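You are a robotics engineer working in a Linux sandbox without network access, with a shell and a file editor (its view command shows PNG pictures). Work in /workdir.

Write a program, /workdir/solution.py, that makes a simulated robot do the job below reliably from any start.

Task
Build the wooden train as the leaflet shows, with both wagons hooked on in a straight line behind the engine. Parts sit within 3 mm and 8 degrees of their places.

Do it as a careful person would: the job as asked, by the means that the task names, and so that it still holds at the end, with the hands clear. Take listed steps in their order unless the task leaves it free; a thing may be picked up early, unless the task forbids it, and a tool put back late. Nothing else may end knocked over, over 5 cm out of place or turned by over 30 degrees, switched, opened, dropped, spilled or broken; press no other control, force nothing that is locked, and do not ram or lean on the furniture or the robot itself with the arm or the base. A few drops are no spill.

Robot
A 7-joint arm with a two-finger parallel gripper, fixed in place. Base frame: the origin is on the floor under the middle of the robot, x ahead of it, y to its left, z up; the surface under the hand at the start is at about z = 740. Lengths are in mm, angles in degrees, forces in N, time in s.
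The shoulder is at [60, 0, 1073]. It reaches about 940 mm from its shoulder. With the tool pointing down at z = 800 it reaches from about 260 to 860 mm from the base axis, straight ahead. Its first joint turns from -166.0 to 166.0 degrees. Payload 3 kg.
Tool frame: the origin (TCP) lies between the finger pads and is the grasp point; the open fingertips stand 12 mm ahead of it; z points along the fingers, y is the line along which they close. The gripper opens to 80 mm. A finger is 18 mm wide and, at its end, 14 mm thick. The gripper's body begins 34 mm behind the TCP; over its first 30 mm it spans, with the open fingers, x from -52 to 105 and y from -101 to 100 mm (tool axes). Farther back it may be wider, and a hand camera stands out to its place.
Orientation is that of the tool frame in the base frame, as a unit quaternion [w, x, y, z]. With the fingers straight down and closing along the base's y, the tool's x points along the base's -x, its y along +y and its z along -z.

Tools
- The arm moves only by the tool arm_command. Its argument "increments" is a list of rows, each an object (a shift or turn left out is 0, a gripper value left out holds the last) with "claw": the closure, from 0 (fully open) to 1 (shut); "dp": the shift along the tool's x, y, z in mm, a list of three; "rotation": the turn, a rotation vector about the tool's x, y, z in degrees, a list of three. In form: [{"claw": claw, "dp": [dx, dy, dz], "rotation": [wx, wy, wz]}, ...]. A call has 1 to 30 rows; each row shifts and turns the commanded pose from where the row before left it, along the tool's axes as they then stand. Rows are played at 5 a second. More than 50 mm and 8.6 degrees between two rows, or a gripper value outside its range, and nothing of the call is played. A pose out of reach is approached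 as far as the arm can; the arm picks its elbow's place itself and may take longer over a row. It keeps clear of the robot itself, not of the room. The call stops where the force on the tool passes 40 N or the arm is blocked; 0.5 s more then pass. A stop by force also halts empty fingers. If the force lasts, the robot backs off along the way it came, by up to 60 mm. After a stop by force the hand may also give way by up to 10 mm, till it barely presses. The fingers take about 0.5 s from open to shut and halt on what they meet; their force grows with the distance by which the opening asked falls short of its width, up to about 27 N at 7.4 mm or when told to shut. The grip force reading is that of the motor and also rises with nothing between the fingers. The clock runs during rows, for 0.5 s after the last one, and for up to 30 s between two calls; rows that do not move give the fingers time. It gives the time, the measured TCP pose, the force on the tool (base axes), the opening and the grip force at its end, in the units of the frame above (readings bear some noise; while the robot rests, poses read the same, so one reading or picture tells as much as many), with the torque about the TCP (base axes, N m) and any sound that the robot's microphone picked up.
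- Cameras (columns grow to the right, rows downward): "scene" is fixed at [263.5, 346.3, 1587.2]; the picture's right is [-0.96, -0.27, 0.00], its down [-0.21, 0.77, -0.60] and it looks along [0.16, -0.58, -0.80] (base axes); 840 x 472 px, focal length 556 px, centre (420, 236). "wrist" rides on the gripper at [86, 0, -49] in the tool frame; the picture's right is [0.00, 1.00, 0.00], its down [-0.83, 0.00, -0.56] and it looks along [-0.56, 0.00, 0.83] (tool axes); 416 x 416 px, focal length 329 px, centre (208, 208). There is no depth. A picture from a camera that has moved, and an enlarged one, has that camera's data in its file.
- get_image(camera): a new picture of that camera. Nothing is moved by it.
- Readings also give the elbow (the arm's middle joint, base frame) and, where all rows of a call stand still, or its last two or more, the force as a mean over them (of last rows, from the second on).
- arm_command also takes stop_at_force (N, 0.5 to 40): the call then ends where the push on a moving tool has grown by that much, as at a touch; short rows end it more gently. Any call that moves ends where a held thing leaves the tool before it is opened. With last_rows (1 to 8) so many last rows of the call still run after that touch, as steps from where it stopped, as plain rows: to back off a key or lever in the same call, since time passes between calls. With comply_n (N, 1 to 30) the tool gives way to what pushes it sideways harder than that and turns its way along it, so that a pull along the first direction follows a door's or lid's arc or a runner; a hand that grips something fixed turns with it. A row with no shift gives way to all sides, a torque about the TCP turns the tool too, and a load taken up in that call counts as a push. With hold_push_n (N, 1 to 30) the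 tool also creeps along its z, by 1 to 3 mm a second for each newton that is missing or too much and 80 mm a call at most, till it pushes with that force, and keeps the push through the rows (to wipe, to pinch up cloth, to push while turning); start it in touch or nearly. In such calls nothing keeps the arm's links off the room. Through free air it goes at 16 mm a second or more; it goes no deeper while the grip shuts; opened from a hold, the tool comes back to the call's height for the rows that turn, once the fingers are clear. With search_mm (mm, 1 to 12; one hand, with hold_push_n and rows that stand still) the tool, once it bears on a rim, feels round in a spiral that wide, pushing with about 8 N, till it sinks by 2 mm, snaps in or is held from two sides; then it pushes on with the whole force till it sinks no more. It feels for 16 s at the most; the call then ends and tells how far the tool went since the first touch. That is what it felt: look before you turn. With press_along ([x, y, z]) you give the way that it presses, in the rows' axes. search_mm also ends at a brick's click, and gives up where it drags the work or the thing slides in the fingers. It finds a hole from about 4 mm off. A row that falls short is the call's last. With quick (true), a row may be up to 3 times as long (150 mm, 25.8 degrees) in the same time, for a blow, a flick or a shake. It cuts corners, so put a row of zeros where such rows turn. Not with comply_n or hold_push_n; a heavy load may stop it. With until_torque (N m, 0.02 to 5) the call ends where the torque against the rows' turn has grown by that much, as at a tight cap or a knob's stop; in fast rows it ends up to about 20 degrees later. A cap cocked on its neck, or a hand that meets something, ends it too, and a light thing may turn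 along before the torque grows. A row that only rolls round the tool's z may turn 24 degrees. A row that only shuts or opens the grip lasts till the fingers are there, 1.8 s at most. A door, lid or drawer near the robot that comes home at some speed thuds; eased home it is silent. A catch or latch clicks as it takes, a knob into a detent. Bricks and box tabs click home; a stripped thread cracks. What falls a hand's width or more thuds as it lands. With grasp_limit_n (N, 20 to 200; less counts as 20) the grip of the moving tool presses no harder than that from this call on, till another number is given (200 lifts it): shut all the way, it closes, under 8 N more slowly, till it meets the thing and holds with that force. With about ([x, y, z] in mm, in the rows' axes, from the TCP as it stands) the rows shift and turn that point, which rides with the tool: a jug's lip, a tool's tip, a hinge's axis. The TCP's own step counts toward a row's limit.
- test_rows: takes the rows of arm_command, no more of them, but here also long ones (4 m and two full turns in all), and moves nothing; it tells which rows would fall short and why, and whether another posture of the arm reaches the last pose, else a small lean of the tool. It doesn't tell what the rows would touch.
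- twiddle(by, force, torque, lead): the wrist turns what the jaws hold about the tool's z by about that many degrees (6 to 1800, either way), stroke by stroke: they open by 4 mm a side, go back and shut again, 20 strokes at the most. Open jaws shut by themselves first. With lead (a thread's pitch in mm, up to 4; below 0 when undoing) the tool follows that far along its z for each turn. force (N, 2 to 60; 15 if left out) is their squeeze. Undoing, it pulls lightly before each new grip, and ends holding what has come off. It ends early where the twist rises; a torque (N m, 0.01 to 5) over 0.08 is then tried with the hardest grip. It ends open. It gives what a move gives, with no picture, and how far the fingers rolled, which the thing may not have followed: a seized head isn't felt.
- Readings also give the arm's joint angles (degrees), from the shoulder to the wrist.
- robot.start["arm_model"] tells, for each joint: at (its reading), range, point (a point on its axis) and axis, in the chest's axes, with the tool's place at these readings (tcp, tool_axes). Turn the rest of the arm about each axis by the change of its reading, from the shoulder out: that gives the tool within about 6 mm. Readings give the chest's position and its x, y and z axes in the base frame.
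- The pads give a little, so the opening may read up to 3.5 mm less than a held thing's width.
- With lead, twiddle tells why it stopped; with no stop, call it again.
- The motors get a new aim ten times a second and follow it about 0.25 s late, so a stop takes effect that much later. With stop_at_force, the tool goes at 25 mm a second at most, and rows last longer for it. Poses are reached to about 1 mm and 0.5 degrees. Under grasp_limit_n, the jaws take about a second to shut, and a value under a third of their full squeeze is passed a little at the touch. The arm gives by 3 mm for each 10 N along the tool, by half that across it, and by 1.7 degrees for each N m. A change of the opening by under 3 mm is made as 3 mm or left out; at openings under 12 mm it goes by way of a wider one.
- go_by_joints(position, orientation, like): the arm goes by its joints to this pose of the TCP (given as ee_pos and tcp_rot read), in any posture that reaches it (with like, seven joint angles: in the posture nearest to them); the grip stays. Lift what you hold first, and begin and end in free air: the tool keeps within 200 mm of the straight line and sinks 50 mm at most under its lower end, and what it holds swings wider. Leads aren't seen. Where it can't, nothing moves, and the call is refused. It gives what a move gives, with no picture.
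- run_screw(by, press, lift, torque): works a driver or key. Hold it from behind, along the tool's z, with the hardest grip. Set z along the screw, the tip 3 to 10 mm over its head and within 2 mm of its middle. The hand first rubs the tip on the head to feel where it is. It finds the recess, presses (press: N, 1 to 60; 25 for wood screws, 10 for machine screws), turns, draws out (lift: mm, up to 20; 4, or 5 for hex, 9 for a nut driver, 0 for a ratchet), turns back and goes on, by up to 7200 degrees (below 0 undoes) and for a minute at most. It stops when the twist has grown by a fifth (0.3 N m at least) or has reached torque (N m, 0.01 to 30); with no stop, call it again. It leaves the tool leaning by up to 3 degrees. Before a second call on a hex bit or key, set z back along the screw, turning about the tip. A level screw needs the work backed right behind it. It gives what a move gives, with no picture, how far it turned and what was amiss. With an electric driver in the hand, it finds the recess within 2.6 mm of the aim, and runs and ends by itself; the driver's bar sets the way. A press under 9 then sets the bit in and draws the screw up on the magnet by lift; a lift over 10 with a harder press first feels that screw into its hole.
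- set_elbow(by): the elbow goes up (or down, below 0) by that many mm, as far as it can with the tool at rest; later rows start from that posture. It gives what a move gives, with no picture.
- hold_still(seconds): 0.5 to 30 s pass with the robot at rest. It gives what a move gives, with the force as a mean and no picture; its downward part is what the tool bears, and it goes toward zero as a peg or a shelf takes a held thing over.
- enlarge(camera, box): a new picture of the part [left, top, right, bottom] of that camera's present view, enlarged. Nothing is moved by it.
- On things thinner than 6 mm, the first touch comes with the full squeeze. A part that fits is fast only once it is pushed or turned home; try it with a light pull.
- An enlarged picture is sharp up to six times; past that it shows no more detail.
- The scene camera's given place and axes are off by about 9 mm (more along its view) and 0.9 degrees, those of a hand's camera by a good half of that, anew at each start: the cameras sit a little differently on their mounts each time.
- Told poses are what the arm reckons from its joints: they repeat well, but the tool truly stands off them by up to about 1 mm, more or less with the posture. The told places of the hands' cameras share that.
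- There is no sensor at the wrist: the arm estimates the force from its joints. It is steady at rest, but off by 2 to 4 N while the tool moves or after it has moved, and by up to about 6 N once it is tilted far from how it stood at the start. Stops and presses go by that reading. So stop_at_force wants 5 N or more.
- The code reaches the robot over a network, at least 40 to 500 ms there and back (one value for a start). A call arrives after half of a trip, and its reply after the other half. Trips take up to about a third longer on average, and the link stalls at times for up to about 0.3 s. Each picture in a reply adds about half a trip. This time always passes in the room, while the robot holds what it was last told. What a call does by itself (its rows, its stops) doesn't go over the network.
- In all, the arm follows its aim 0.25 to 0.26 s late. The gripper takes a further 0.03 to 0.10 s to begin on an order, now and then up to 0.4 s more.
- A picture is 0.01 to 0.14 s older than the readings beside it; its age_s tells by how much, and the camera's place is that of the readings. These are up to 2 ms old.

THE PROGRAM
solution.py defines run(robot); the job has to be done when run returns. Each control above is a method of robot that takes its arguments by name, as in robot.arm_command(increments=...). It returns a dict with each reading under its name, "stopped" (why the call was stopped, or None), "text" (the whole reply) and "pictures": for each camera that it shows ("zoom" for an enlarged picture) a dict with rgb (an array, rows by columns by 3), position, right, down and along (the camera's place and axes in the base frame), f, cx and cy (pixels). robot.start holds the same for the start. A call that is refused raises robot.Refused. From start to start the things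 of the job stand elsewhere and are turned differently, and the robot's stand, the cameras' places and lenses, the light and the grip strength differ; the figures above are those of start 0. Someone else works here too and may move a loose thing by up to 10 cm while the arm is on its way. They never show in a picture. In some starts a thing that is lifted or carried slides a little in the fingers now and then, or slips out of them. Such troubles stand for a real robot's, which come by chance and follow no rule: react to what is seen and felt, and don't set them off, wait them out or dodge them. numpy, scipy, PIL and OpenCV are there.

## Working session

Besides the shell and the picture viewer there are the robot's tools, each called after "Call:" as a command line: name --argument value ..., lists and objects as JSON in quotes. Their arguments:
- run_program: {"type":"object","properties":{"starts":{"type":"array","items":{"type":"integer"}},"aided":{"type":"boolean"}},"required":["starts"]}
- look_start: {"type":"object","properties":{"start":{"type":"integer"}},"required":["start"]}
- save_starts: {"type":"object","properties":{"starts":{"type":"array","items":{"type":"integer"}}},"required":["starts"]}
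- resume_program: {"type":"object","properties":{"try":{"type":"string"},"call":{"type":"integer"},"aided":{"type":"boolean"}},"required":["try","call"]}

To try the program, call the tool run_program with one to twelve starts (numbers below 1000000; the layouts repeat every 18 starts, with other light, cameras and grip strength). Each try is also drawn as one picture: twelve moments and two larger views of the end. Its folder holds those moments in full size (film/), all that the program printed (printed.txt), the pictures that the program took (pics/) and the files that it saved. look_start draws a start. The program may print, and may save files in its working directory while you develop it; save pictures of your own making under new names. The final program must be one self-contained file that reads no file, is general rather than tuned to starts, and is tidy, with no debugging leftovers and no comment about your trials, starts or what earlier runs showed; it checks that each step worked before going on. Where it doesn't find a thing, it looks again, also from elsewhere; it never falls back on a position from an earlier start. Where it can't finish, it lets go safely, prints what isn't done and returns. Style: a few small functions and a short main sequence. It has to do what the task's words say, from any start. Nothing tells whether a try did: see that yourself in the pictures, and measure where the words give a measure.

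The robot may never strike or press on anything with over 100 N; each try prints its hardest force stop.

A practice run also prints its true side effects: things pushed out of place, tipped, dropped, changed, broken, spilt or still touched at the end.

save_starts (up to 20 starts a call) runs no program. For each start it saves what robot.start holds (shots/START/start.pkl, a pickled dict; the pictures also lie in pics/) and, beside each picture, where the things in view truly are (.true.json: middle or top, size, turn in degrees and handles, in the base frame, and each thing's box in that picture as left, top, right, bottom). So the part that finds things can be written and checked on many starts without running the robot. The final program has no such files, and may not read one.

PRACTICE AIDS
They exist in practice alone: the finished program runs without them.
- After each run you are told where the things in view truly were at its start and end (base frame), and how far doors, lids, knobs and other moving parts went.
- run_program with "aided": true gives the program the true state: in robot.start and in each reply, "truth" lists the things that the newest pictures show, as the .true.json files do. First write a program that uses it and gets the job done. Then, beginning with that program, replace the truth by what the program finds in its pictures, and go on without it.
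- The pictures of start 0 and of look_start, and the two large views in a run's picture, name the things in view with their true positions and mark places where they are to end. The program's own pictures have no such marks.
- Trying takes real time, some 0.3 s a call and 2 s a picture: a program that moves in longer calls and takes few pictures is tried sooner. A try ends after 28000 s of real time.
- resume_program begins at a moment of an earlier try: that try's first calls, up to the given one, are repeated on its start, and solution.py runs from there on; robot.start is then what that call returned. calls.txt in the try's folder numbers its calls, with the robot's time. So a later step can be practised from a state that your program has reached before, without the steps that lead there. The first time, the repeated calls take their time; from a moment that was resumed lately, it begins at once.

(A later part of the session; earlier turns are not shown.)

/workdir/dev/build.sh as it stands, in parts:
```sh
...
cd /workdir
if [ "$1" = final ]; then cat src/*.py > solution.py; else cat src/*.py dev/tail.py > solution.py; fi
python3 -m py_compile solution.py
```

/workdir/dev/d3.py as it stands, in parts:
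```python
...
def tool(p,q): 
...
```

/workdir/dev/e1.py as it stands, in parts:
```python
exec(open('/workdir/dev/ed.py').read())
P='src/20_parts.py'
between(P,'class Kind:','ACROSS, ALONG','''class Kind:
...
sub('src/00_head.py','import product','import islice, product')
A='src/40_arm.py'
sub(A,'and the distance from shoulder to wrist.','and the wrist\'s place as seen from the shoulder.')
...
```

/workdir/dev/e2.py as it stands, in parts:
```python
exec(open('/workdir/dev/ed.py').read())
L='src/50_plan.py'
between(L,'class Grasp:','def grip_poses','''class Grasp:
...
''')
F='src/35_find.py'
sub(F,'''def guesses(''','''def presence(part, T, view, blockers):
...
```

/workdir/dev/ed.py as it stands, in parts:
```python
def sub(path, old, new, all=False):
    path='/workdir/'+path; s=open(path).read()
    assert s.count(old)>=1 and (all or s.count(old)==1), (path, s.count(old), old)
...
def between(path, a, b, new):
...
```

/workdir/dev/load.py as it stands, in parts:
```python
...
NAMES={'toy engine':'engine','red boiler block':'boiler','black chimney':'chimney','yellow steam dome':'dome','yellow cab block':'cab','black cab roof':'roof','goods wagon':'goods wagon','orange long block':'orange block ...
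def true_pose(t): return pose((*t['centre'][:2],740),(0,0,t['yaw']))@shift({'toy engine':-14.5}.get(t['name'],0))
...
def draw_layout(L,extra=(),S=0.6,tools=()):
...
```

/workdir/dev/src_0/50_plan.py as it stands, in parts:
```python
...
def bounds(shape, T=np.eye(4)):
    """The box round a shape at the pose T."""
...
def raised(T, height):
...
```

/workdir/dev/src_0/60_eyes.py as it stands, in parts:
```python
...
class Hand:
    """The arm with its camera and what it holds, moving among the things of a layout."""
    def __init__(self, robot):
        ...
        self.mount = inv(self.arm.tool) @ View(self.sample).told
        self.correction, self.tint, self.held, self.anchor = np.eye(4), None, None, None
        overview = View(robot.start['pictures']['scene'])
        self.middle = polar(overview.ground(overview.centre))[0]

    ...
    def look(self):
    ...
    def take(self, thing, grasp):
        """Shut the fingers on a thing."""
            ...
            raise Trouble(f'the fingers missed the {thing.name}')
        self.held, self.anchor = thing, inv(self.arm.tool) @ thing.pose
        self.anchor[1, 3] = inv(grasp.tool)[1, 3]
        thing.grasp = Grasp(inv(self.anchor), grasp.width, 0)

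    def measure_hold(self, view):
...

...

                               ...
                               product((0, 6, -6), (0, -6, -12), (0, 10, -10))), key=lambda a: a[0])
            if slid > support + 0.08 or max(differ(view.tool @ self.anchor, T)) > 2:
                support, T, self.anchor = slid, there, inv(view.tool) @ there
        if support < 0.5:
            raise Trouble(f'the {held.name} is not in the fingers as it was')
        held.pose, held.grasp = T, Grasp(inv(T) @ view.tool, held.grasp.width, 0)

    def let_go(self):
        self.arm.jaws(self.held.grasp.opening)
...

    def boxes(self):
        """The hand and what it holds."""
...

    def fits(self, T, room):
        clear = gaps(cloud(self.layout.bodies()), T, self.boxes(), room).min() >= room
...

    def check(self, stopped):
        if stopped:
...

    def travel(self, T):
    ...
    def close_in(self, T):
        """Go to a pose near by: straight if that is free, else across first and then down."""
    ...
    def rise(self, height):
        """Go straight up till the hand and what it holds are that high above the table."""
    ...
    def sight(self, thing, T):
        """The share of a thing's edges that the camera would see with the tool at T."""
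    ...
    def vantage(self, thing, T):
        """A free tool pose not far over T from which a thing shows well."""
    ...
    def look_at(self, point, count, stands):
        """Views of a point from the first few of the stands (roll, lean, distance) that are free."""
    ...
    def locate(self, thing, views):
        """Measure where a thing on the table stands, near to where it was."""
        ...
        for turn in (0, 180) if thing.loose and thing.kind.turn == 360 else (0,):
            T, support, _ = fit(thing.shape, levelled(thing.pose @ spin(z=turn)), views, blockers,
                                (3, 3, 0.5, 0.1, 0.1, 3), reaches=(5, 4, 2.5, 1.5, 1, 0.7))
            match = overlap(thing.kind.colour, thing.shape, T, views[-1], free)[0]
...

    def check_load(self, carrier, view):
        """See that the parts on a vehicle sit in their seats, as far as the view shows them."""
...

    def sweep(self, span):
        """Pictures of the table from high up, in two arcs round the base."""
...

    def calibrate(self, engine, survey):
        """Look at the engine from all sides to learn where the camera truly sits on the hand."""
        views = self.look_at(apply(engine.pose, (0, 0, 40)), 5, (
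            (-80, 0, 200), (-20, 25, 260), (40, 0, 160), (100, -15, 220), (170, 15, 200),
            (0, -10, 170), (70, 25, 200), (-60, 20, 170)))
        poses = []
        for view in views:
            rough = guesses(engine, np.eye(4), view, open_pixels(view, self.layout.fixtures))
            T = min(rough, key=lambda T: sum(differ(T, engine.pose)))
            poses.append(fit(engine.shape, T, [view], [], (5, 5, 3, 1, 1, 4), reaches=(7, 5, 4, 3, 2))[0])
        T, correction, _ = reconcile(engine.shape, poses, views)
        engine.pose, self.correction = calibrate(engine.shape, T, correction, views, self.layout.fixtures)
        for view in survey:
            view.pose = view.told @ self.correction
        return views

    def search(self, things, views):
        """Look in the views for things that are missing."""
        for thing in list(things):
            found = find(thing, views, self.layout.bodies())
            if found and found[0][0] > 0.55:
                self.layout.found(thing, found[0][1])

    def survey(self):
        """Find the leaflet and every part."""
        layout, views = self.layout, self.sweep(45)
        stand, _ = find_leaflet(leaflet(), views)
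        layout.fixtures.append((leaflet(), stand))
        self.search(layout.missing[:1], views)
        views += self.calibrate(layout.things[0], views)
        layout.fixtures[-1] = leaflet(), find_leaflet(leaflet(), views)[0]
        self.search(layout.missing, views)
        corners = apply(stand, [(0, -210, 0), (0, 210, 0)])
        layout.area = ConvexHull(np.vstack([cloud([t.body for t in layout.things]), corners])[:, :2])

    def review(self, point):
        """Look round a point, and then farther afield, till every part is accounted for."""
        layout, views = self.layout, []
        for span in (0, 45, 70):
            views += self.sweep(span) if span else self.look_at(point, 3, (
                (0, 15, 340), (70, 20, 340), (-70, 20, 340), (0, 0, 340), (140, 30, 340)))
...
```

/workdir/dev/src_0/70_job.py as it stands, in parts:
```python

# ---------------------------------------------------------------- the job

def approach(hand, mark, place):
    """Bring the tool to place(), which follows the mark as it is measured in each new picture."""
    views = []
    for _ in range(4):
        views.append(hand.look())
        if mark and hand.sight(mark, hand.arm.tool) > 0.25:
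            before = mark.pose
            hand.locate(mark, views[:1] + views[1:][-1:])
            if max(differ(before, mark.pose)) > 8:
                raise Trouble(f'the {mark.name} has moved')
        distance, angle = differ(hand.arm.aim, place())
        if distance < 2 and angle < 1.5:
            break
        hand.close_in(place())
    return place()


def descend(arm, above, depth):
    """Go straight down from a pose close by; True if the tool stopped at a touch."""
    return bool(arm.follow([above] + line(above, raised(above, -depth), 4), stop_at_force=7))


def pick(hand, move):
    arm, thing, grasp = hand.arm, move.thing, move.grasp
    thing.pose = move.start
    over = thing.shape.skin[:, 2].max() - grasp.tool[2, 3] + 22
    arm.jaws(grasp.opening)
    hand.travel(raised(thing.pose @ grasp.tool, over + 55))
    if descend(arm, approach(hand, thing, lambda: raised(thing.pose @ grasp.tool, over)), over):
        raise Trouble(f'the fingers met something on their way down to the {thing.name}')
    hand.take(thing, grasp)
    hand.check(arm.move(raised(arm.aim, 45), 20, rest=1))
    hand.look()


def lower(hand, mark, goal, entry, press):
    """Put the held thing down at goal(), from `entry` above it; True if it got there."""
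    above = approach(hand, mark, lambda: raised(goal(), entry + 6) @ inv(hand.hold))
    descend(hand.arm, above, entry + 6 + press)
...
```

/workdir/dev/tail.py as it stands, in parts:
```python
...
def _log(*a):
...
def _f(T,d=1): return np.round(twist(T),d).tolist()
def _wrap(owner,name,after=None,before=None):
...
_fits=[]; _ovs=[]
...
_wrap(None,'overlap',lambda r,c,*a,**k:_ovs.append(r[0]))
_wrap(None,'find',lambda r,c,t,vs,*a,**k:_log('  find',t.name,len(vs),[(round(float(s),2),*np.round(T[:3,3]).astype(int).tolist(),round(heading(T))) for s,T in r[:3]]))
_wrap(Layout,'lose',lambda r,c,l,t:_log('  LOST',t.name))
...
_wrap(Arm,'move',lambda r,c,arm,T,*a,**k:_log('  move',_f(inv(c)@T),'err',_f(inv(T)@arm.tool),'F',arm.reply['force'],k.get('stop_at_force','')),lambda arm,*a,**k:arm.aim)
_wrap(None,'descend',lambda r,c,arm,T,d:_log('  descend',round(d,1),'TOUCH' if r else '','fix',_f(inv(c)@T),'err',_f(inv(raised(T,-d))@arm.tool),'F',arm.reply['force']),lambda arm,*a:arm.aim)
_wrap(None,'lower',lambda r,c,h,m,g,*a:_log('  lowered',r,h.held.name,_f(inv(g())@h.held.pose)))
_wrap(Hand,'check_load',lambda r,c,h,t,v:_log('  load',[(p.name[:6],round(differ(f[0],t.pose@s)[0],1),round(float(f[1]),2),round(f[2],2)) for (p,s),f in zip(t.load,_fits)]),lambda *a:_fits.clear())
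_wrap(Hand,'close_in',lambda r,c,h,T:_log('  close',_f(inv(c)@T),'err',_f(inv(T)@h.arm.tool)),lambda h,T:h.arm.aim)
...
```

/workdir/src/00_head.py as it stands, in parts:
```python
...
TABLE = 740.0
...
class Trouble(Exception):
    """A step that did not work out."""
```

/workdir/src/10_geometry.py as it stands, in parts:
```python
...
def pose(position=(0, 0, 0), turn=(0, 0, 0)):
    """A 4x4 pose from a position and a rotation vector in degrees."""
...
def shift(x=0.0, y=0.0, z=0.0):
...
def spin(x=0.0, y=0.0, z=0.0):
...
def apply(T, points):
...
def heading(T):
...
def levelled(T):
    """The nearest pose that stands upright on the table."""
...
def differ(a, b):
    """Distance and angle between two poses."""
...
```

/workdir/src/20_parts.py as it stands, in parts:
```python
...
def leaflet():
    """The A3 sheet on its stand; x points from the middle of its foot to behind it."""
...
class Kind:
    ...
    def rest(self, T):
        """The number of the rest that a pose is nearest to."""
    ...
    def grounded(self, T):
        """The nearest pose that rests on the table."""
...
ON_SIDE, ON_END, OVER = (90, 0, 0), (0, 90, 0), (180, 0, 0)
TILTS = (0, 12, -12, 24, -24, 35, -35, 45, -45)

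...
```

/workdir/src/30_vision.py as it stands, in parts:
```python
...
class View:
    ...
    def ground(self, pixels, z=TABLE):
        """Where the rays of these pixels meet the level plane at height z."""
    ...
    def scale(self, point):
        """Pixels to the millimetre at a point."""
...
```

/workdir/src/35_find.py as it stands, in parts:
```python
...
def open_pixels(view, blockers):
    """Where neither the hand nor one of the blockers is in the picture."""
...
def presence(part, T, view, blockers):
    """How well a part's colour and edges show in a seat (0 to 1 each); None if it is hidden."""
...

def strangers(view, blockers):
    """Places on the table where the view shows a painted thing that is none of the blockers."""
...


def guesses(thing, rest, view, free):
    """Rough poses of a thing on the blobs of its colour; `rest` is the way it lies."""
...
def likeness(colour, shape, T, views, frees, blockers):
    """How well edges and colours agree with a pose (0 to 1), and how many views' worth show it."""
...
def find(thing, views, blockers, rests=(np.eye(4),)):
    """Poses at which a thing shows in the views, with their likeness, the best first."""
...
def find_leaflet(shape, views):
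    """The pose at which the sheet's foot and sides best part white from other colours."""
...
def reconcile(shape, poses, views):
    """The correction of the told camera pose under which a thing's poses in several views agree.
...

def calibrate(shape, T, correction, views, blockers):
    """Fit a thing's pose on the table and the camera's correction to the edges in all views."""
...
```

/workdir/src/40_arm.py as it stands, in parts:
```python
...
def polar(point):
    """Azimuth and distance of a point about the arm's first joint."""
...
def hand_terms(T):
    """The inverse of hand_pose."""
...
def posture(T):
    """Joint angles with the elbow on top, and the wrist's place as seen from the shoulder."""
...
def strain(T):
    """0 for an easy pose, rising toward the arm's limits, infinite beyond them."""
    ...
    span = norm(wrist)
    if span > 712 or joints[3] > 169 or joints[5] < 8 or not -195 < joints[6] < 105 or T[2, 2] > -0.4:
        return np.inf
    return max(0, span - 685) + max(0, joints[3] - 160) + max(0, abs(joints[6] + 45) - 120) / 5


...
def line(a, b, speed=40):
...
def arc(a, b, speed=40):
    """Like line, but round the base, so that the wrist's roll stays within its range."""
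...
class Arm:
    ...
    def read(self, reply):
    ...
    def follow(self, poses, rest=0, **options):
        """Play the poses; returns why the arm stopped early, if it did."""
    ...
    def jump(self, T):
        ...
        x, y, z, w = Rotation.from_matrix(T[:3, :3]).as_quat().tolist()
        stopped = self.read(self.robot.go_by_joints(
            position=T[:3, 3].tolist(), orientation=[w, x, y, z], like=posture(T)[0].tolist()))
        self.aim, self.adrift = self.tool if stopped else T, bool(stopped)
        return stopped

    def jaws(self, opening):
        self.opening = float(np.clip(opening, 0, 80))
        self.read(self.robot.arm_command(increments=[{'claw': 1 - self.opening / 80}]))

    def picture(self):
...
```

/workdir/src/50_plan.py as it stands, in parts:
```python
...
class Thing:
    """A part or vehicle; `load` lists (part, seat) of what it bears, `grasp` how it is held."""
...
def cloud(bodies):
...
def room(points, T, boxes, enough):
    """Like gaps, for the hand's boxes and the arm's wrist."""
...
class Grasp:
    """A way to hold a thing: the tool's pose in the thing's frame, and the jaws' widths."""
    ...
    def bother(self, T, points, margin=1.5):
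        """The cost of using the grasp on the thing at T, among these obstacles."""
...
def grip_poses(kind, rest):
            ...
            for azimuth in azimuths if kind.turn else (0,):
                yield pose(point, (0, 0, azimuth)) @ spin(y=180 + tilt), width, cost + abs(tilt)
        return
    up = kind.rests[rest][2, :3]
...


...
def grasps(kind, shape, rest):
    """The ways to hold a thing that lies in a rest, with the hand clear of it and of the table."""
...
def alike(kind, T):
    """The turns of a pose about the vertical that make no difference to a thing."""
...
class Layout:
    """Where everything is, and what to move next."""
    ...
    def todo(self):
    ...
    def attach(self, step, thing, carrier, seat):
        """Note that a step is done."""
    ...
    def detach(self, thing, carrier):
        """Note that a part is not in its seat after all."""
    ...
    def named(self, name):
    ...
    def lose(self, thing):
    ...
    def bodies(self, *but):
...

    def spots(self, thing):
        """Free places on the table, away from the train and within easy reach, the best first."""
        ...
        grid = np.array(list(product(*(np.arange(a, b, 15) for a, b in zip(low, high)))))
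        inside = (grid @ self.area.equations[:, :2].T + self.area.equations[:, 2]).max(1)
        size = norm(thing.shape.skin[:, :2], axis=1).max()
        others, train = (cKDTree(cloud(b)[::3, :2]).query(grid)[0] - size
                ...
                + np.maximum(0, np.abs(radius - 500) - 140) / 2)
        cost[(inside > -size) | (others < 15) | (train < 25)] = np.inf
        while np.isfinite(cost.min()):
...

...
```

```bash
cd /workdir; cat > dev/e3.py <<'EOF'
exec(open('/workdir/dev/ed.py').read())
F='src/35_find.py'
between(F,'def strangers(','def guesses(','''def strangers(view, colours, blockers):
    """Places on the table where the view shows a thing of these colours that is no blocker."""
    free = cv2.erode(np.uint8(open_pixels(view, blockers)), np.ones((21, 21)))
    painted = view.colours[[COLOURS.index(colour) for colour in colours]].max(0) > 0.8
    solid = cv2.morphologyEx(painted * free, cv2.MORPH_OPEN, np.ones((9, 9)))
    _, _, stats, middles = cv2.connectedComponentsWithStats(solid)
    places, areas = view.ground(middles[1:], TABLE + 10), stats[1:, cv2.CC_STAT_AREA]
    return [place for place, area in zip(places, areas) if area > 150 * view.scale(place) ** 2]


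''')
A='src/40_arm.py'
between(A,'        stopped = self.read(self.robot.go_by_joints(','    def jaws','''        try:
            stopped = self.read(self.robot.go_by_joints(
                position=T[:3, 3].tolist(), orientation=[w, x, y, z], like=posture(T)[0].tolist()))
        except self.robot.Refused:
            return self.follow(arc(self.aim, T), rest=1)
        self.aim, self.adrift = self.tool if stopped else T, bool(stopped)
        return stopped

''')
E='src/60_eyes.py'
sub(E,'''        self.correction, self.tint, self.held, self.anchor = np.eye(4), None, None, None
''','''        self.correction, self.tint = np.eye(4), None
        self.held, self.anchor, self.unsure = None, None, False
''')
sub(E,"Grasp(inv(self.anchor), grasp.width, 0)","Grasp(inv(self.anchor), grasp.width)")
sub(E,"self.held, self.anchor = thing, inv(self.arm.tool) @ thing.pose","self.held, self.anchor, self.unsure = thing, inv(self.arm.tool) @ thing.pose, False")
between(E,"        if support < 0.5:\n            raise Trouble(f'the {held.name} is not in the fingers","    def let_go",'''        self.unsure = support < 0.5
        if not self.unsure:
            held.pose, held.grasp = T, Grasp(inv(T) @ view.tool, held.grasp.width)

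''')
sub(E,"            if slid > support + 0.08 or max(differ(view.tool @ self.anchor, T)) > 2:","            if slid > 0.5 and (slid > support + 0.08 or max(differ(view.tool @ self.anchor, T)) > 2):")
between(E,"    def fits(","    def check(",'''    def fits(self, T, least):
        clear = room(cloud(self.layout.bodies()), T, self.boxes(), least).min() >= least
        return clear and np.isfinite(strain(T))

''')
sub(E,"            T, support, _ = fit(thing.shape, levelled(thing.pose @ spin(z=turn)), views, blockers,\n                                (3, 3, 0.5, 0.1, 0.1, 3), reaches=(5, 4, 2.5, 1.5, 1, 0.7))",
"            start = thing.kind.grounded(thing.pose @ spin(z=turn))\n            T, support, _ = fit(thing.shape, start, views, blockers, (3, 3, 0.5, 0.1, 0.1, 3),\n                                reaches=(5, 4, 2.5, 1.5, 1, 0.7))")
between(E,"    def check_load(","    def sweep(",'''    def watch(self, view):
        """See that no loose thing has come to stand near the hand."""
        layout = self.layout
        colours = {thing.kind.colour for thing in layout.things if thing.loose}
        for place in strangers(view, colours, layout.bodies()):
            if norm(place[:2] - view.tool[:2, 3]) < 170 and layout.outside(place[None, :2])[0] < 0:
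                raise Trouble('something is in the way')

    def astray(self, carrier, views):
        """The parts of a vehicle that the views should show in their seats, but don't."""
        found = []
        for part, seat in carrier.load:
            others = [(p.shape, carrier.pose @ s) for p, s in carrier.load if p is not part]
            others += self.layout.bodies(carrier) + [(carrier.kind.shape, carrier.pose)]
            looks = [presence(part, carrier.pose @ seat, view, others) for view in views]
            looks = [look for look in looks if look]
            if looks and np.any(np.mean(looks, 0) < (0.25, 0.42)):
                found.append(part)
        return found

    def inspect(self, carrier):
        """Measure a vehicle from several sides, and see that its parts sit in their seats."""
        side = heading(carrier.pose) - polar(carrier.pose[:3, 3])[0] + 90
        rolls = sorted(((side + turn + 135) % 360 - 135 for turn in (0, 180, 50, 230, -50, 130)),
                       key=lambda roll: abs(np.sin(np.radians(roll - side))))
        views = self.look_at(apply(carrier.pose, (0, 0, 50)), 3,
                             [(roll, lean, 210) for lean in (0, 25) for roll in rolls])
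        if not views:
            raise Trouble(f'cannot look at the {carrier.name}')
        self.locate(carrier, views)
        astray = self.astray(carrier, views)
        for part in astray:
            self.layout.detach(part, carrier)
        if astray:
            raise Trouble(f'not in its seat: {", ".join(part.name for part in astray)}')

''')
between(E,"    def calibrate(","",'''''') if False else None
s=open('/workdir/'+E).read(); s=s[:s.index("    def calibrate(")]+'''    def calibrate(self, engine, survey):
        """Look at the engine from all sides to learn where the camera truly sits on the hand."""
        fixtures, views, poses = self.layout.fixtures, [], []
        for stand in ((-80, 0, 200), (-20, 25, 260), (40, 0, 160), (100, -15, 220), (170, 15, 200),
                      (0, -10, 170), (70, 25, 200), (-60, 20, 170), (20, 15, 200), (130, 25, 240)):
            for view in self.look_at(apply(engine.pose, (0, 0, 40)), len(views) < 5, [stand]):
                rough = [T for T in guesses(engine, np.eye(4), view, open_pixels(view, fixtures))
                         if max(differ(T, engine.pose)) < 30]
                fits = [fit(engine.shape, T, [view], [], (5, 5, 3, 1, 1, 4), reaches=(7, 5, 4, 3, 2))
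                        for T in rough + [engine.pose]]
                T, support, _ = max(fits, key=lambda entry: entry[1])
                if support > 0.7:
                    views, poses = views + [view], poses + [T]
        if len(views) < 3:
            raise Trouble('the engine does not show from close by')
        T, correction, miss = reconcile(engine.shape, poses, views)
        if miss > 4:
            raise Trouble('the views of the engine disagree')
        engine.pose, self.correction = calibrate(engine.shape, T, correction, views, fixtures)
        for view in survey:
            view.pose = view.told @ self.correction
        return views

    def spot(self, thing, views, rests):
        """Note where a missing thing is, if the views show it."""
        found = find(thing, views, self.layout.bodies(), rests)
        if found and found[0][0] > 0.55:
            self.layout.found(thing, found[0][1])
        return thing not in self.layout.missing

    def search(self, thing, views):
        """Look from close by at the places where the views seem to show a missing thing."""
        found = find(thing, views, self.layout.bodies(), thing.kind.rests)
        leads = [apply(T, thing.shape.centre) for score, T in found if score > 0.45]
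        for _ in range(2):
            if leads:
                close = self.look_at(leads[0], 3, [(roll, lean, 170 + thing.shape.radius)
                                                   for lean in (5, 25, -15) for roll in (0, 90, -80, 170)])
                if self.spot(thing, close or views, thing.kind.rests):
                    return
                leads = [lead for lead in leads if norm(lead - leads[0]) > 40]

    def survey(self, span):
        """Find the leaflet and the parts."""
        self.layout = layout = Layout()
        views = self.sweep(span)
        layout.fixtures.append((leaflet(), find_leaflet(leaflet(), views)[0]))
        if not self.spot(layout.missing[0], views, [np.eye(4)]):
            raise Trouble('cannot find the engine')
        views += self.calibrate(layout.things[0], views)
        stand = find_leaflet(leaflet(), views)[0]
        layout.fixtures[-1] = leaflet(), stand
        for thing in list(layout.missing):
            self.spot(thing, views, [np.eye(4)])
        corners = apply(stand, [(0, -210, 0), (0, 210, 0)])
        layout.area = ConvexHull(np.vstack([cloud([t.body for t in layout.things]), corners])[:, :2])

    def review(self, point):
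        """Look round a point, and then farther afield, till every part is accounted for."""
        layout, views = self.layout, []
        for span in (0, 45, 75):
            views += self.sweep(span) if span else self.look_at(point, 3, (
                (0, 15, 340), (70, 20, 340), (-70, 20, 340), (0, 0, 340), (140, 30, 340)))
            for thing in [t for t in layout.things if t is not self.held]:
                blockers = layout.bodies(thing)
                frees = [open_pixels(view, blockers) for view in views]
                score, shown = likeness(thing.kind.colour, *thing.body, views, frees, blockers)
                if shown > 0.5 and score < 0.55:
                    layout.lose(thing)
            for thing in list(layout.missing):
                self.search(thing, views)
            if not any(thing.kind.grips for thing in layout.missing):
                return
        raise Trouble(f'cannot find: {", ".join(thing.name for thing in layout.missing)}')
'''
open('/workdir/'+E,'w').write(s)
L='src/50_plan.py'
sub(L,'''        inside = (grid @ self.area.equations[:, :2].T + self.area.equations[:, 2]).max(1)
''','')
sub(L,"cost[(inside > -size)","cost[(self.outside(grid) > -size)")
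sub(L,'''    def spots(self''','''    def outside(self, places):
        """How far places lie outside the area that is known to be table."""
        return (places @ self.area.equations[:, :2].T + self.area.equations[:, 2]).max(1)

    def spots(self''')
open('/workdir/src/70_job.py','w').write('''

# ---------------------------------------------------------------- the job

def approach(hand, mark, place, wary):
    """Bring the tool to place(), which follows the mark as it is measured in each new picture."""
    views = []
    for _ in range(4):
        views.append(hand.look())
        if mark and hand.sight(mark, hand.arm.tool) > 0.25:
            before = mark.pose
            hand.locate(mark, views[:1] + views[1:][-1:])
            if max(differ(before, mark.pose)) > 8:
                raise Trouble(f'the {mark.name} has moved')
        if wary and len(views) == 1:
            hand.watch(views[0])
        distance, angle = differ(hand.arm.aim, place())
        if distance < 2 and angle < 1.5:
            break
        hand.close_in(place())
    return place()


def descend(arm, above, depth):
    """Go straight down from a pose close by, till a touch; returns the way that was left."""
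    arm.follow([above] + line(above, raised(above, -depth), 4), stop_at_force=7)
    return arm.aim[2, 3] - above[2, 3] + depth


def pick(hand, move, wary):
    arm, thing, grasp = hand.arm, move.thing, move.grasp
    thing.pose = move.start
    over = bounds(*thing.body)[0, 1, 2] - (thing.pose @ grasp.tool)[2, 3] + 24

    def place():
        return raised(thing.pose @ grasp.tool, over)

    arm.jaws(grasp.opening)
    hand.travel(raised(place(), 55))
    above = approach(hand, thing, place, wary)
    grasp.cost += 10
    if descend(arm, above, over) > 2.5:
        raise Trouble(f'the fingers met something on their way down to the {thing.name}')
    hand.take(thing, grasp)
    hand.check(arm.move(raised(arm.aim, 45), 20, rest=1))
    hand.look()
    grasp.cost -= 10 * (not hand.unsure)


def lower(hand, mark, goal, entry, press, wary):
    """Put the held thing down at goal(), from `entry` above it; True if it got there."""
    above = approach(hand, mark, lambda: raised(goal(), entry + 6) @ inv(hand.hold), wary)
    if mark and (hand.unsure or np.isinf(hand.held.grasp.bother(goal(), cloud(hand.layout.bodies()), 0))):
        raise Trouble(f'the {hand.held.name} has slid too far in the fingers')
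    descend(hand.arm, above, entry + 6 + press)
    hand.look()
    return hand.held.pose[2, 3] - goal()[2, 3] < 2.5


def release(hand, rise):
    hand.let_go()
    hand.check(hand.arm.move(raised(hand.arm.aim, rise), 25, rest=1))


def park(hand, goal, wary):
    thing = hand.held
    hand.travel(raised(goal, 60) @ inv(hand.hold))
    if not (lower(hand, None, lambda: goal, 14, 3, wary) or hand.unsure):
        raise Trouble(f'the {thing.name} met something on its way down to the table')
    release(hand, 80)
    hand.locate(thing, [hand.look()])


def mount(hand, goal, wary):
    layout, thing, step = hand.layout, hand.held, hand.layout.todo[0]
    _, name, place, entry = STEPS[step]
    carrier = layout.named(name)[0]
    seat = inv(carrier.pose) @ goal
    press = 0.5 if thing.kind.turn < 360 and abs(place[0]) > 50 else 4
    hand.travel(hand.vantage(carrier, raised(goal, entry + 6) @ inv(hand.hold)))
    for attempt in range(3):
        if lower(hand, carrier, lambda: carrier.pose @ seat, entry, press, wary and not attempt):
            break
        gap = hand.held.pose[2, 3] - goal[2, 3]
        hand.check(hand.arm.move(raised(hand.arm.aim, entry + 25 - gap), 10, rest=1))
    else:
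        raise Trouble(f'the {thing.name} does not go into its seat')
    layout.attach(step, thing, carrier, seat)
    release(hand, entry + 55)
    view = hand.look()
    hand.locate(thing if thing.kind.turn == 360 else carrier, [view])
    if hand.astray(carrier, [view]):
        hand.inspect(carrier)


def advance(hand, wary):
    """Put the next part on the train, or move one that is in the way."""
    if hand.held:
        park(hand, hand.layout.parking(hand.held).goal, wary)
    else:
        move, final = hand.layout.next_move()
        pick(hand, move, wary)
        (mount if final else park)(hand, move.goal, wary)


def recover(hand):
    """Get clear after a trouble, and see where things are now."""
    place, held = np.r_[hand.arm.tool[:2, 3], TABLE], hand.held
    hand.rise(110)
    if held and hand.arm.width < held.grasp.width - 6:
        hand.layout.lose(held)
        hand.let_go()
    if not hand.held:
        hand.arm.jaws(80)
    hand.review(place)


def finish(hand):
    """Look the whole train over."""
    for name in ('milk wagon', 'goods wagon', 'engine'):
        hand.inspect(hand.layout.named(name)[0])


def run(robot):
    hand, setbacks, troubled = Hand(robot), 0, False
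    while setbacks < 6:
        try:
            if hand.layout.area is None:
                hand.survey(45 + 15 * min(setbacks, 2))
            elif troubled or any(thing.kind.grips for thing in hand.layout.missing):
                recover(hand)
            if hand.layout.todo:
                advance(hand, not troubled)
            else:
                finish(hand)
                break
            troubled = False
        except Trouble:
            setbacks, troubled = setbacks + 1, True
    hand.rise(150)
''')
T='dev/tail.py'
sub(T,"_wrap(Hand,'check_load',lambda r,c,h,t,v:_log('  load',[(p.name[:6],round(differ(f[0],t.pose@s)[0],1),round(float(f[1]),2),round(f[2],2)) for (p,s),f in zip(t.load,_fits)]),lambda *a:_fits.clear())",
"_prs=[]\n_wrap(None,'presence',lambda r,c,p,*a:r and _prs.append(f'{p.name[:6]} {r[0]:.2f}/{r[1]:.2f}'))\n_wrap(Hand,'astray',lambda r,c,h,t,vs:_log('  load',[v.n for v in vs],', '.join(_prs)),lambda *a:_prs.clear())\n_wrap(None,'reconcile',lambda r,c,*a:_log('  reconcile',round(r[2],2)))\n_wrap(None,'strangers',lambda r,c,*a:r and _log('  strangers',np.round(r).tolist()))\n_wrap(None,'finish',lambda r,c,h:_log('FINAL',[_f(inv(a.pose@shift(154))@b.pose) for a,b in zip(*[[h.layout.named(n)[0] for n in ns] for ns in (('engine','goods wagon'),('goods wagon','milk wagon'))])]))\n_wrap(Layout,'parking',lambda r,c,l,t,*a:_log('  parking',r.thing.name,round(r.cost),_f(r.goal)))")
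sub(T,"'TOUCH' if r else ''","f'TOUCH {r:.1f}' if r>0.01 else ''")
sub(T,"*np.round(T[:3,3]).astype(int).tolist(),round(heading(T)))","*np.round(T[:3,3]).astype(int).tolist(),round(heading(T)),t.kind.rest(T))")
EOF
python3 dev/e3.py; dev/build.sh; cat > dev/t_plan.py <<'EOF'
exec(open('/workdir/dev/load.py').read())
LEAF=leaflet()
def make(n):
    L=Layout(); K=L.kinds
    F=pickle.load(open(f'dev/found{n}.pkl','rb'))
    truth=json.load(open(f'shots/{n}/pics/000_scene.true.json'))['things']
    L.things=[Thing(NAMES[t['name']],K[NAMES[t['name']]],true_pose(t)) for t in truth if t['name'] in NAMES]+[Thing('lamp',K['lamp'],F[-1]),Thing('spare plank',K['spare plank'],F[-11])]
    L.area=ConvexHull(np.vstack([cloud([t.body for t in L.things])[:,:2],apply(F[0],[(0,-210,0),(0,210,0)])[:,:2]]))
    L.fixtures.append((LEAF,F[0])); L.missing=[]
    return L
def lean(T): return np.degrees(np.arccos(np.clip(-T[2,2],-1,1)))
def play(L,until=16,verbose=False):
    out=[]
    try:
      for it in range(30):
        if not L.todo or L.todo[0]>=until: break
        m,final=L.next_move(); t=m.thing; a,b=lean(m.start@m.grasp.tool),lean(m.goal@m.grasp.tool)
        if not final: out.append(f'PARK {t.name} {m.cost:.0f} t{a:.0f}/{b:.0f} r{t.kind.rest(m.goal)} l{180-lean(m.goal):.0f}')
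        elif m.cost>35 or max(a,b)>1 or verbose: out.append(f'{t.name} {m.cost:.0f} t{a:.0f}/{b:.0f}')
        t.pose=t.kind.grounded(m.goal)
        if final:
            c=L.named(STEPS[L.todo[0]][1])[0]; L.attach(L.todo[0],t,c,inv(c.pose)@m.goal)
    except Trouble as e: out.append(f'TROUBLE {e}')
    return out
if __name__=='__main__':
  for n in map(int,sys.argv[1:]):
    t0=time.time(); L=make(n); out=play(L)
    print(n,len(L.placed),' | '.join(out),f'{time.time()-t0:.0f}s',flush=True)
EOF
python3 dev/t_plan.py 0 1 2 3 4 5 & python3 dev/t_plan.py 6 7 9 10 11 12; wait
```

```text
6 16 boiler 63 t24/24 | PARK yellow ring 0 t0/0 r0 l0 | PARK churn 2 t0/0 r0 l0 | PARK orange block 30 t0/0 r0 l0 | churn 32 t12/12 14s
0 16 boiler 22 t12/12 | roof 27 t12/12 | dome 62 t12/12 | chimney 15 t12/12 | PARK teal block 6 t0/0 r0 l0 | goods wagon 26 t24/24 | PARK orange block 29 t0/0 r0 l0 | PARK plank 15 t0/0 r0 l0 | PARK lamp 0 t0/0 r0 l0 18s
7 16 roof 51 t35/35 | dome 40 t0/0 | chimney 15 t12/12 | goods wagon 49 t35/35 | plank 28 t12/12 | PARK lamp 0 t0/0 r0 l0 11s
1 16 roof 21 t12/12 | chimney 14 t12/12 | goods wagon 23 t12/12 | teal block 23 t12/12 | plank 32 t12/12 | PARK churn 0 t0/0 r0 l0 13s
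9 16 boiler 21 t12/12 | goods wagon 13 t12/12 | lamp 39 t24/24 8s
2 16 boiler 34 t12/12 | roof 21 t12/12 | PARK churn 0 t0/0 r0 l0 | goods wagon 25 t12/12 | orange block 73 t0/0 | white ring 44 t12/12 | PARK churn 0 t0/0 r0 l0 | lamp 21 t12/12 13s
10 16 chimney 17 t12/12 | PARK orange block 3 t0/0 r0 l0 | PARK churn 0 t0/0 r0 l0 | goods wagon 25 t12/12 | PARK churn 14 t12/12 r0 l0 | teal block 88 t45/45 | plank 55 t35/35 | churn 31 t12/12 | churn 32 t12/12 15s
3 16 cab 29 t12/12 | PARK teal block 1 t0/0 r0 l0 | PARK orange block 25 t0/0 r0 l0 | white ring 36 t0/0 | plank 27 t12/12 | lamp 58 t12/12 14s
11 16 boiler 21 t12/12 | roof 45 t24/24 | dome 59 t12/12 | chimney 35 t24/24 | PARK white ring 1 t0/0 r0 l0 | PARK churn 2 t0/0 r0 l0 | goods wagon 26 t24/24 | PARK orange block 29 t0/0 r0 l0 | teal block 19 t12/12 | plank 38 t12/12 20s
4 7 boiler 23 t12/12 | dome 60 t12/12 | PARK orange block 30 t0/0 r0 l0 | PARK teal block 12 t12/12 r0 l0 | PARK churn 0 t0/0 r0 l0 | orange block 54 t0/0 | TROUBLE no way to move the white ring 18s
12 16 PARK cab 38 t24/24 r0 l0 | chimney 15 t12/12 | goods wagon 12 t12/12 | yellow ring 19 t12/12 11s
5 16 boiler 20 t12/12 | cab 40 t24/24 | dome 36 t0/0 | PARK white ring 0 t0/0 r0 l0 | PARK churn 0 t0/0 r0 l0 | PARK orange block 27 t24/24 r0 l0 | teal block 21 t12/12 | plank 34 t12/12 | churn 77 t35/35 21s
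```

```bash
cd /workdir; cat > dev/t4.py <<'EOF'
__name__='x'; exec(open('/workdir/dev/t_plan.py').read())
L=make(4); print(play(L,7)); t=L.named('white ring')[0]; print(t.pose[:3,3],polar(t.pose[:3,3]))
P=cloud(L.bodies(t))
for g in grasps(t.kind,t.shape,0):
    r=[(round(norm(posture(T@g.tool)[1])),round(norm(posture(raised(T@g.tool,60))[1])),round(hand_terms(T@g.tool)[3]),round(room(P,T@g.tool,g.boxes,12).min(),1),int(room(P,T@g.tool,g.boxes,12).argmin())) for T in alike(t.kind,t.pose)]
    print(g.cost,g.tool[2,3].round(),round(np.degrees(np.arcsin(g.tool[2,0]))),sorted(r)[:3])
cv2.imwrite('dev/a.png',draw_layout(L))
EOF
python3 dev/t4.py
```

```text
['boiler 23 t12/12', 'dome 60 t12/12', 'PARK orange block 30 t0/0 r0 l0', 'PARK teal block 12 t12/12 r0 l0', 'PARK churn 0 t0/0 r0 l0', 'orange block 54 t0/0']
[ 748. -556.  740.] (np.float64(-38.94304779469045), np.float64(884.5789959070925))
0.0 16.0 0 [(804, 798, -132, np.float64(7.3), 4), (804, 798, -117, np.float64(12.0), 0), (804, 798, -102, np.float64(3.0), 7)]
12.0 16.0 12 [(767, 759, 183, np.float64(-15.1), 5), (768, 760, 168, np.float64(-21.9), 5), (769, 761, 198, np.float64(-10.4), 4)]
12.0 16.0 -12 [(767, 759, 3, np.float64(-15.1), 5), (768, 760, -12, np.float64(-21.9), 5), (769, 761, 18, np.float64(-10.4), 4)]
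24.0 17.0 24 [(738, 727, 183, np.float64(-11.9), 4), (740, 729, 168, np.float64(-19.9), 5), (741, 731, 198, np.float64(-7.6), 4)]
24.0 17.0 -24 [(738, 727, 3, np.float64(-11.9), 4), (740, 729, -12, np.float64(-19.9), 5), (741, 731, 18, np.float64(-7.6), 4)]
35.0 17.0 35 [(721, 707, 183, np.float64(-11.7), 4), (723, 709, 168, np.float64(-18.0), 5), (725, 712, 198, np.float64(-1.6), 4)]
45.0 17.0 45 [(715, 698, 183, np.float64(-10.8), 4), (715, 700, 168, np.float64(-16.8), 5), (717, 703, 198, np.float64(3.1), 4)]
2.0 20.0 0 [(804, 798, -132, np.float64(10.6), 4), (804, 798, -117, np.float64(12.0), 0), (804, 798, -102, np.float64(1.9), 7)]
14.0 20.0 12 [(766, 759, 183, np.float64(-14.5), 5), (767, 759, 168, np.float64(-19.0), 5), (768, 760, 198, np.float64(-9.7), 4)]
14.0 20.0 -12 [(766, 759, 3, np.float64(-14.5), 5), (767, 759, -12, np.float64(-19.0), 5), (768, 760, 18, np.float64(-9.7), 4)]
26.0 20.0 24 [(738, 727, 183, np.float64(-11.7), 4), (739, 728, 168, np.float64(-18.1), 5), (741, 730, 198, np.float64(-6.1), 4)]
26.0 20.0 -24 [(738, 727, 3, np.float64(-11.7), 4), (739, 728, -12, np.float64(-18.1), 5), (741, 730, 18, np.float64(-6.1), 4)]
37.0 20.0 35 [(720, 707, 183, np.float64(-11.4), 4), (722, 709, 168, np.float64(-17.3), 5), (724, 711, 198, np.float64(-1.6), 4)]
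47.0 20.0 45 [(714, 697, 183, np.float64(-11.0), 4), (714, 699, 168, np.float64(-15.3), 5), (716, 702, 198, np.float64(2.5), 4)]
4.0 25.0 0 [(803, 798, -132, np.float64(11.5), 1), (803, 798, -117, np.float64(12.0), 0), (803, 798, -102, np.float64(-0.1), 7)]
16.0 25.0 12 [(766, 758, 183, np.float64(-14.5), 5), (766, 759, 168, np.float64(-19.0), 5), (767, 760, 198, np.float64(-9.1), 4)]
16.0 25.0 -12 [(766, 758, 3, np.float64(-14.5), 5), (766, 759, -12, np.float64(-19.0), 5), (767, 760, 18, np.float64(-9.1), 4)]
28.0 25.0 24 [(737, 726, 183, np.float64(-11.3), 4), (738, 728, 168, np.float64(-17.9), 5), (739, 730, 198, np.float64(-3.7), 4)]
28.0 25.0 -24 [(737, 726, 3, np.float64(-11.3), 4), (738, 728, -12, np.float64(-17.9), 5), (739, 730, 18, np.float64(-3.7), 4)]
39.0 25.0 35 [(719, 706, 183, np.float64(-11.2), 4), (721, 708, 168, np.float64(-14.6), 5), (722, 710, 198, np.float64(-0.0), 4)]
49.0 25.0 45 [(712, 696, 183, np.float64(-11.2), 4), (713, 698, 168, np.float64(-14.0), 5), (714, 701, 198, np.float64(4.4), 4)]
```

View /workdir/dev/a.png

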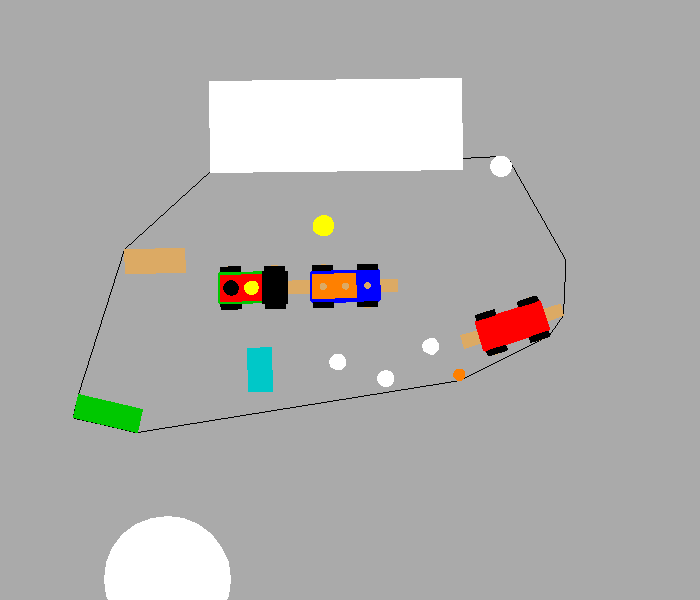

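```bash
cd /workdir; cat > dev/e4.py <<'EOF'
exec(open('/workdir/dev/ed.py').read())
sub('src/20_parts.py','35, -35, 45, -45)','35, -35, 45, -45, 53)')
sub('src/50_plan.py','''                yield pose(point, (0, 0, azimuth)) @ spin(y=180 + tilt), width, cost + abs(tilt)
''','''                tool = pose(point, (0, 0, azimuth)) @ spin(y=180 + tilt)
                yield tool @ shift(z=min(0, 30 - abs(tilt)) / 4), width, cost + abs(tilt)
''')
sub('src/40_arm.py','''    if span > 712 or joints[3] > 169 or joints[5] < 8 or not -195 < joints[6] < 105 or T[2, 2] > -0.4:
''','''    if span > 715 or joints[3] > 169 or joints[5] < 8 or abs(joints[6] + 45) > 156 or T[2, 2] > -0.4:
''')
EOF
python3 dev/e4.py; cat > dev/t_fall.py <<'EOF'
__name__='x'; exec(open('/workdir/dev/t_plan.py').read())
rng=np.random.default_rng(int(sys.argv[1]))
for n,name,rest,until in eval(sys.argv[2]):
    L=make(n); step=[s[0] for s in STEPS].index(name); play(L,max(until,step)); t0=time.time()
    if until>step:
        t=L.placed[step]; L.detach(t,L.named(STEPS[step][1])[0]); L.found(t,np.eye(4))
    t=L.named(name)[0]; P=cloud(L.bodies(t)); c=L.named('engine')[0].pose[:2,3]
    while True:
        p=c+rng.normal(0,130,2)
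        if norm(P[:,:2]-p,axis=1).min()>t.shape.radius+3 and L.outside(p[None])[0]<20: break
    t.pose=pose((*p,740),(0,0,rng.uniform(0,360)))@t.kind.rests[rest]
    print(n,name,rest,round(polar(p)[1]),' | '.join(play(L,step+1,True)),f'{time.time()-t0:.0f}s',flush=True)
EOF
(python3 dev/t_plan.py 4; python3 dev/t_fall.py 1 "[(n,'dome',1,5) for n in (0,1,2,3,5,6,7,9)]+[(9,'cab',1,0),(9,'cab',2,0),(9,'roof',2,0),(9,'boiler',2,0)]") > dev/o1 2>&1 & python3 dev/t_fall.py 2 "[(n,'chimney',1,0) for n in (0,1,2,3,5,6,7,9)]+[(9,'chimney',2,0),(9,'orange block',1,0),(9,'white ring',1,0),(9,'churn',1,0),(9,'lamp',1,0),(9,'boiler',3,0)]" > dev/o2 2>&1; wait; cat dev/o1 dev/o2
```

```text
Still running in the background as job /tmp/bash_jobs.1000/371902657fb9 (pid 7454).
```

```bash
cd /workdir; cat dev/o1 dev/o2
```

```text
4 16 boiler 23 t12/12 | dome 60 t12/12 | PARK orange block 30 t0/0 r0 l0 | PARK teal block 12 t12/12 r0 l0 | PARK churn 0 t0/0 r0 l0 | orange block 54 t0/0 | white ring 103 t53/53 | teal block 19 t12/12 | plank 36 t12/12 20s
0 dome 1 605 PARK dome 49 t18/18 r1 l90 | PARK dome 45 t18/18 r1 l90 | PARK dome 45 t18/18 r1 l90 | PARK dome 45 t18/18 r1 l90 | PARK dome 45 t18/18 r1 l90 | PARK dome 45 t18/18 r1 l90 | PARK dome 45 t18/18 r1 l90 | PARK dome 45 t18/18 r1 l90 | PARK dome 45 t18/18 r1 l90 | PARK dome 45 t18/18 r1 l90 | PARK dome 45 t18/18 r1 l90 | PARK dome 45 t18/18 r1 l90 | PARK dome 45 t18/18 r1 l90 | PARK dome 45 t18/18 r1 l90 | PARK dome 45 t18/18 r1 l90 | PARK dome 45 t18/18 r1 l90 | PARK dome 45 t18/18 r1 l90 | PARK dome 45 t18/18 r1 l90 | PARK dome 45 t18/18 r1 l90 | PARK dome 45 t18/18 r1 l90 | PARK dome 45 t18/18 r1 l90 | PARK dome 45 t18/18 r1 l90 | PARK dome 45 t18/18 r1 l90 | PARK dome 45 t18/18 r1 l90 | PARK dome 45 t18/18 r1 l90 | PARK dome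 45 t18/18 r1 l90 | PARK dome 45 t18/18 r1 l90 | PARK dome 45 t18/18 r1 l90 | PARK dome 45 t18/18 r1 l90 | PARK dome 45 t18/18 r1 l90 146s
1 dome 1 590 TROUBLE no way to move the dome 4s
2 dome 1 624 TROUBLE no way to move the dome 4s
3 dome 1 525 PARK white ring 0 t0/0 r0 l0 | PARK dome 45 t6/6 r1 l90 | PARK dome 50 t24/60 r0 l6 | dome 35 t0/0 12s
5 dome 1 391 TROUBLE no way to move the dome 3s
6 dome 1 414 PARK dome 52 t24/60 r0 l6 | dome 64 t12/12 5s
7 dome 1 549 TROUBLE no way to move the dome 4s
9 dome 1 471 PARK dome 45 t33/33 r1 l90 | PARK dome 48 t24/60 r0 l6 | dome 35 t0/0 7s
9 cab 1 593 PARK cab 46 t27/56 r0 l7 | cab 2 t0/0 5s
9 cab 2 523 TROUBLE no way to move the cab 13s
0 chimney 1 596 PARK churn 0 t0/0 r0 l0 | PARK lamp 7 t0/0 r0 l0 | chimney 42 t20/63 3s
1 chimney 1 669 TROUBLE no way to move the chimney 1s
2 chimney 1 642 PARK yellow ring 2 t0/0 r0 l0 | PARK chimney 91 t43/43 r1 l83 | chimney 51 t17/66 6s
3 chimney 1 548 chimney 53 t20/63 1s
5 chimney 1 520 TROUBLE no way to move the chimney 3s
6 chimney 1 716 chimney 50 t17/66 1s
7 chimney 1 672 TROUBLE no way to move the chimney 2s
9 chimney 1 469 chimney 59 t50/33 1s
9 chimney 2 754 PARK chimney 102 t0/0 r2 l180 | PARK chimney 90 t0/0 r2 l180 | PARK chimney 90 t0/0 r2 l180 | PARK chimney 90 t0/0 r2 l180 | PARK chimney 90 t0/0 r2 l180 | PARK chimney 90 t0/0 r2 l180 | PARK chimney 90 t0/0 r2 l180 | PARK chimney 90 t0/0 r2 l180 | PARK chimney 90 t0/0 r2 l180 | PARK chimney 90 t0/0 r2 l180 | PARK chimney 90 t0/0 r2 l180 | PARK chimney 90 t0/0 r2 l180 | PARK chimney 90 t0/0 r2 l180 | PARK chimney 90 t0/0 r2 l180 | PARK chimney 90 t0/0 r2 l180 | PARK chimney 90 t0/0 r2 l180 | PARK chimney 90 t0/0 r2 l180 | PARK chimney 90 t0/0 r2 l180 | PARK chimney 90 t0/0 r2 l180 | PARK chimney 90 t0/0 r2 l180 | PARK chimney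 90 t0/0 r2 l180 | PARK chimney 90 t0/0 r2 l180 | PARK chimney 90 t0/0 r2 l180 | PARK chimney 90 t0/0 r2 l180 | PARK chimney 90 t0/0 r2 l180 | PARK chimney 90 t0/0 r2 l180 | PARK chimney 90 t0/0 r2 l180 | PARK chimney 90 t0/0 r2 l180 | PARK chimney 90 t0/0 r2 l180 | PARK chimney 90 t0/0 r2 l180 41s
9 orange block 1 480 PARK orange block 78 t27/27 r1 l90 | PARK orange block 52 t27/49 r0 l14 | orange block 28 t0/0 10s
9 white ring 1 599 TROUBLE no way to move the white ring 2s
9 churn 1 765 churn 10 t0/0 0s
9 lamp 1 696 TROUBLE no way to move the lamp 3s
9 boiler 3 375 PARK boiler 55 t26/26 r3 l110 | PARK boiler 55 t2/2 r3 l110 | PARK boiler 55 t2/2 r3 l110 | PARK boiler 55 t2/2 r3 l110 | PARK boiler 55 t2/2 r3 l110 | PARK boiler 55 t2/2 r3 l110 | PARK boiler 55 t2/2 r3 l110 | PARK boiler 55 t2/2 r3 l110 | PARK boiler 55 t2/2 r3 l110 | PARK boiler 55 t2/2 r3 l110 | PARK boiler 55 t2/2 r3 l110 | PARK boiler 55 t2/2 r3 l110 | PARK boiler 55 t2/2 r3 l110 | PARK boiler 55 t2/2 r3 l110 | PARK boiler 55 t2/2 r3 l110 | PARK boiler 55 t2/2 r3 l110 | PARK boiler 55 t2/2 r3 l110 | PARK boiler 55 t2/2 r3 l110 | PARK boiler 55 t2/2 r3 l110 | PARK boiler 55 t2/2 r3 l110 | PARK boiler 55 t2/2 r3 l110 | PARK boiler 55 t2/2 r3 l110 | PARK boiler 55 t2/2 r3 l110 | PARK boiler 55 t2/2 r3 l110 | PARK boiler 55 t2/2 r3 l110 | PARK boiler 55 t2/2 r3 l110 | PARK boiler 55 t2/2 r3 l110 | PARK boiler 55 t2/2 r3 l110 | PARK boiler 55 t2/2 r3 l110 | PARK boiler 55 t2/2 r3 l110 182s
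```

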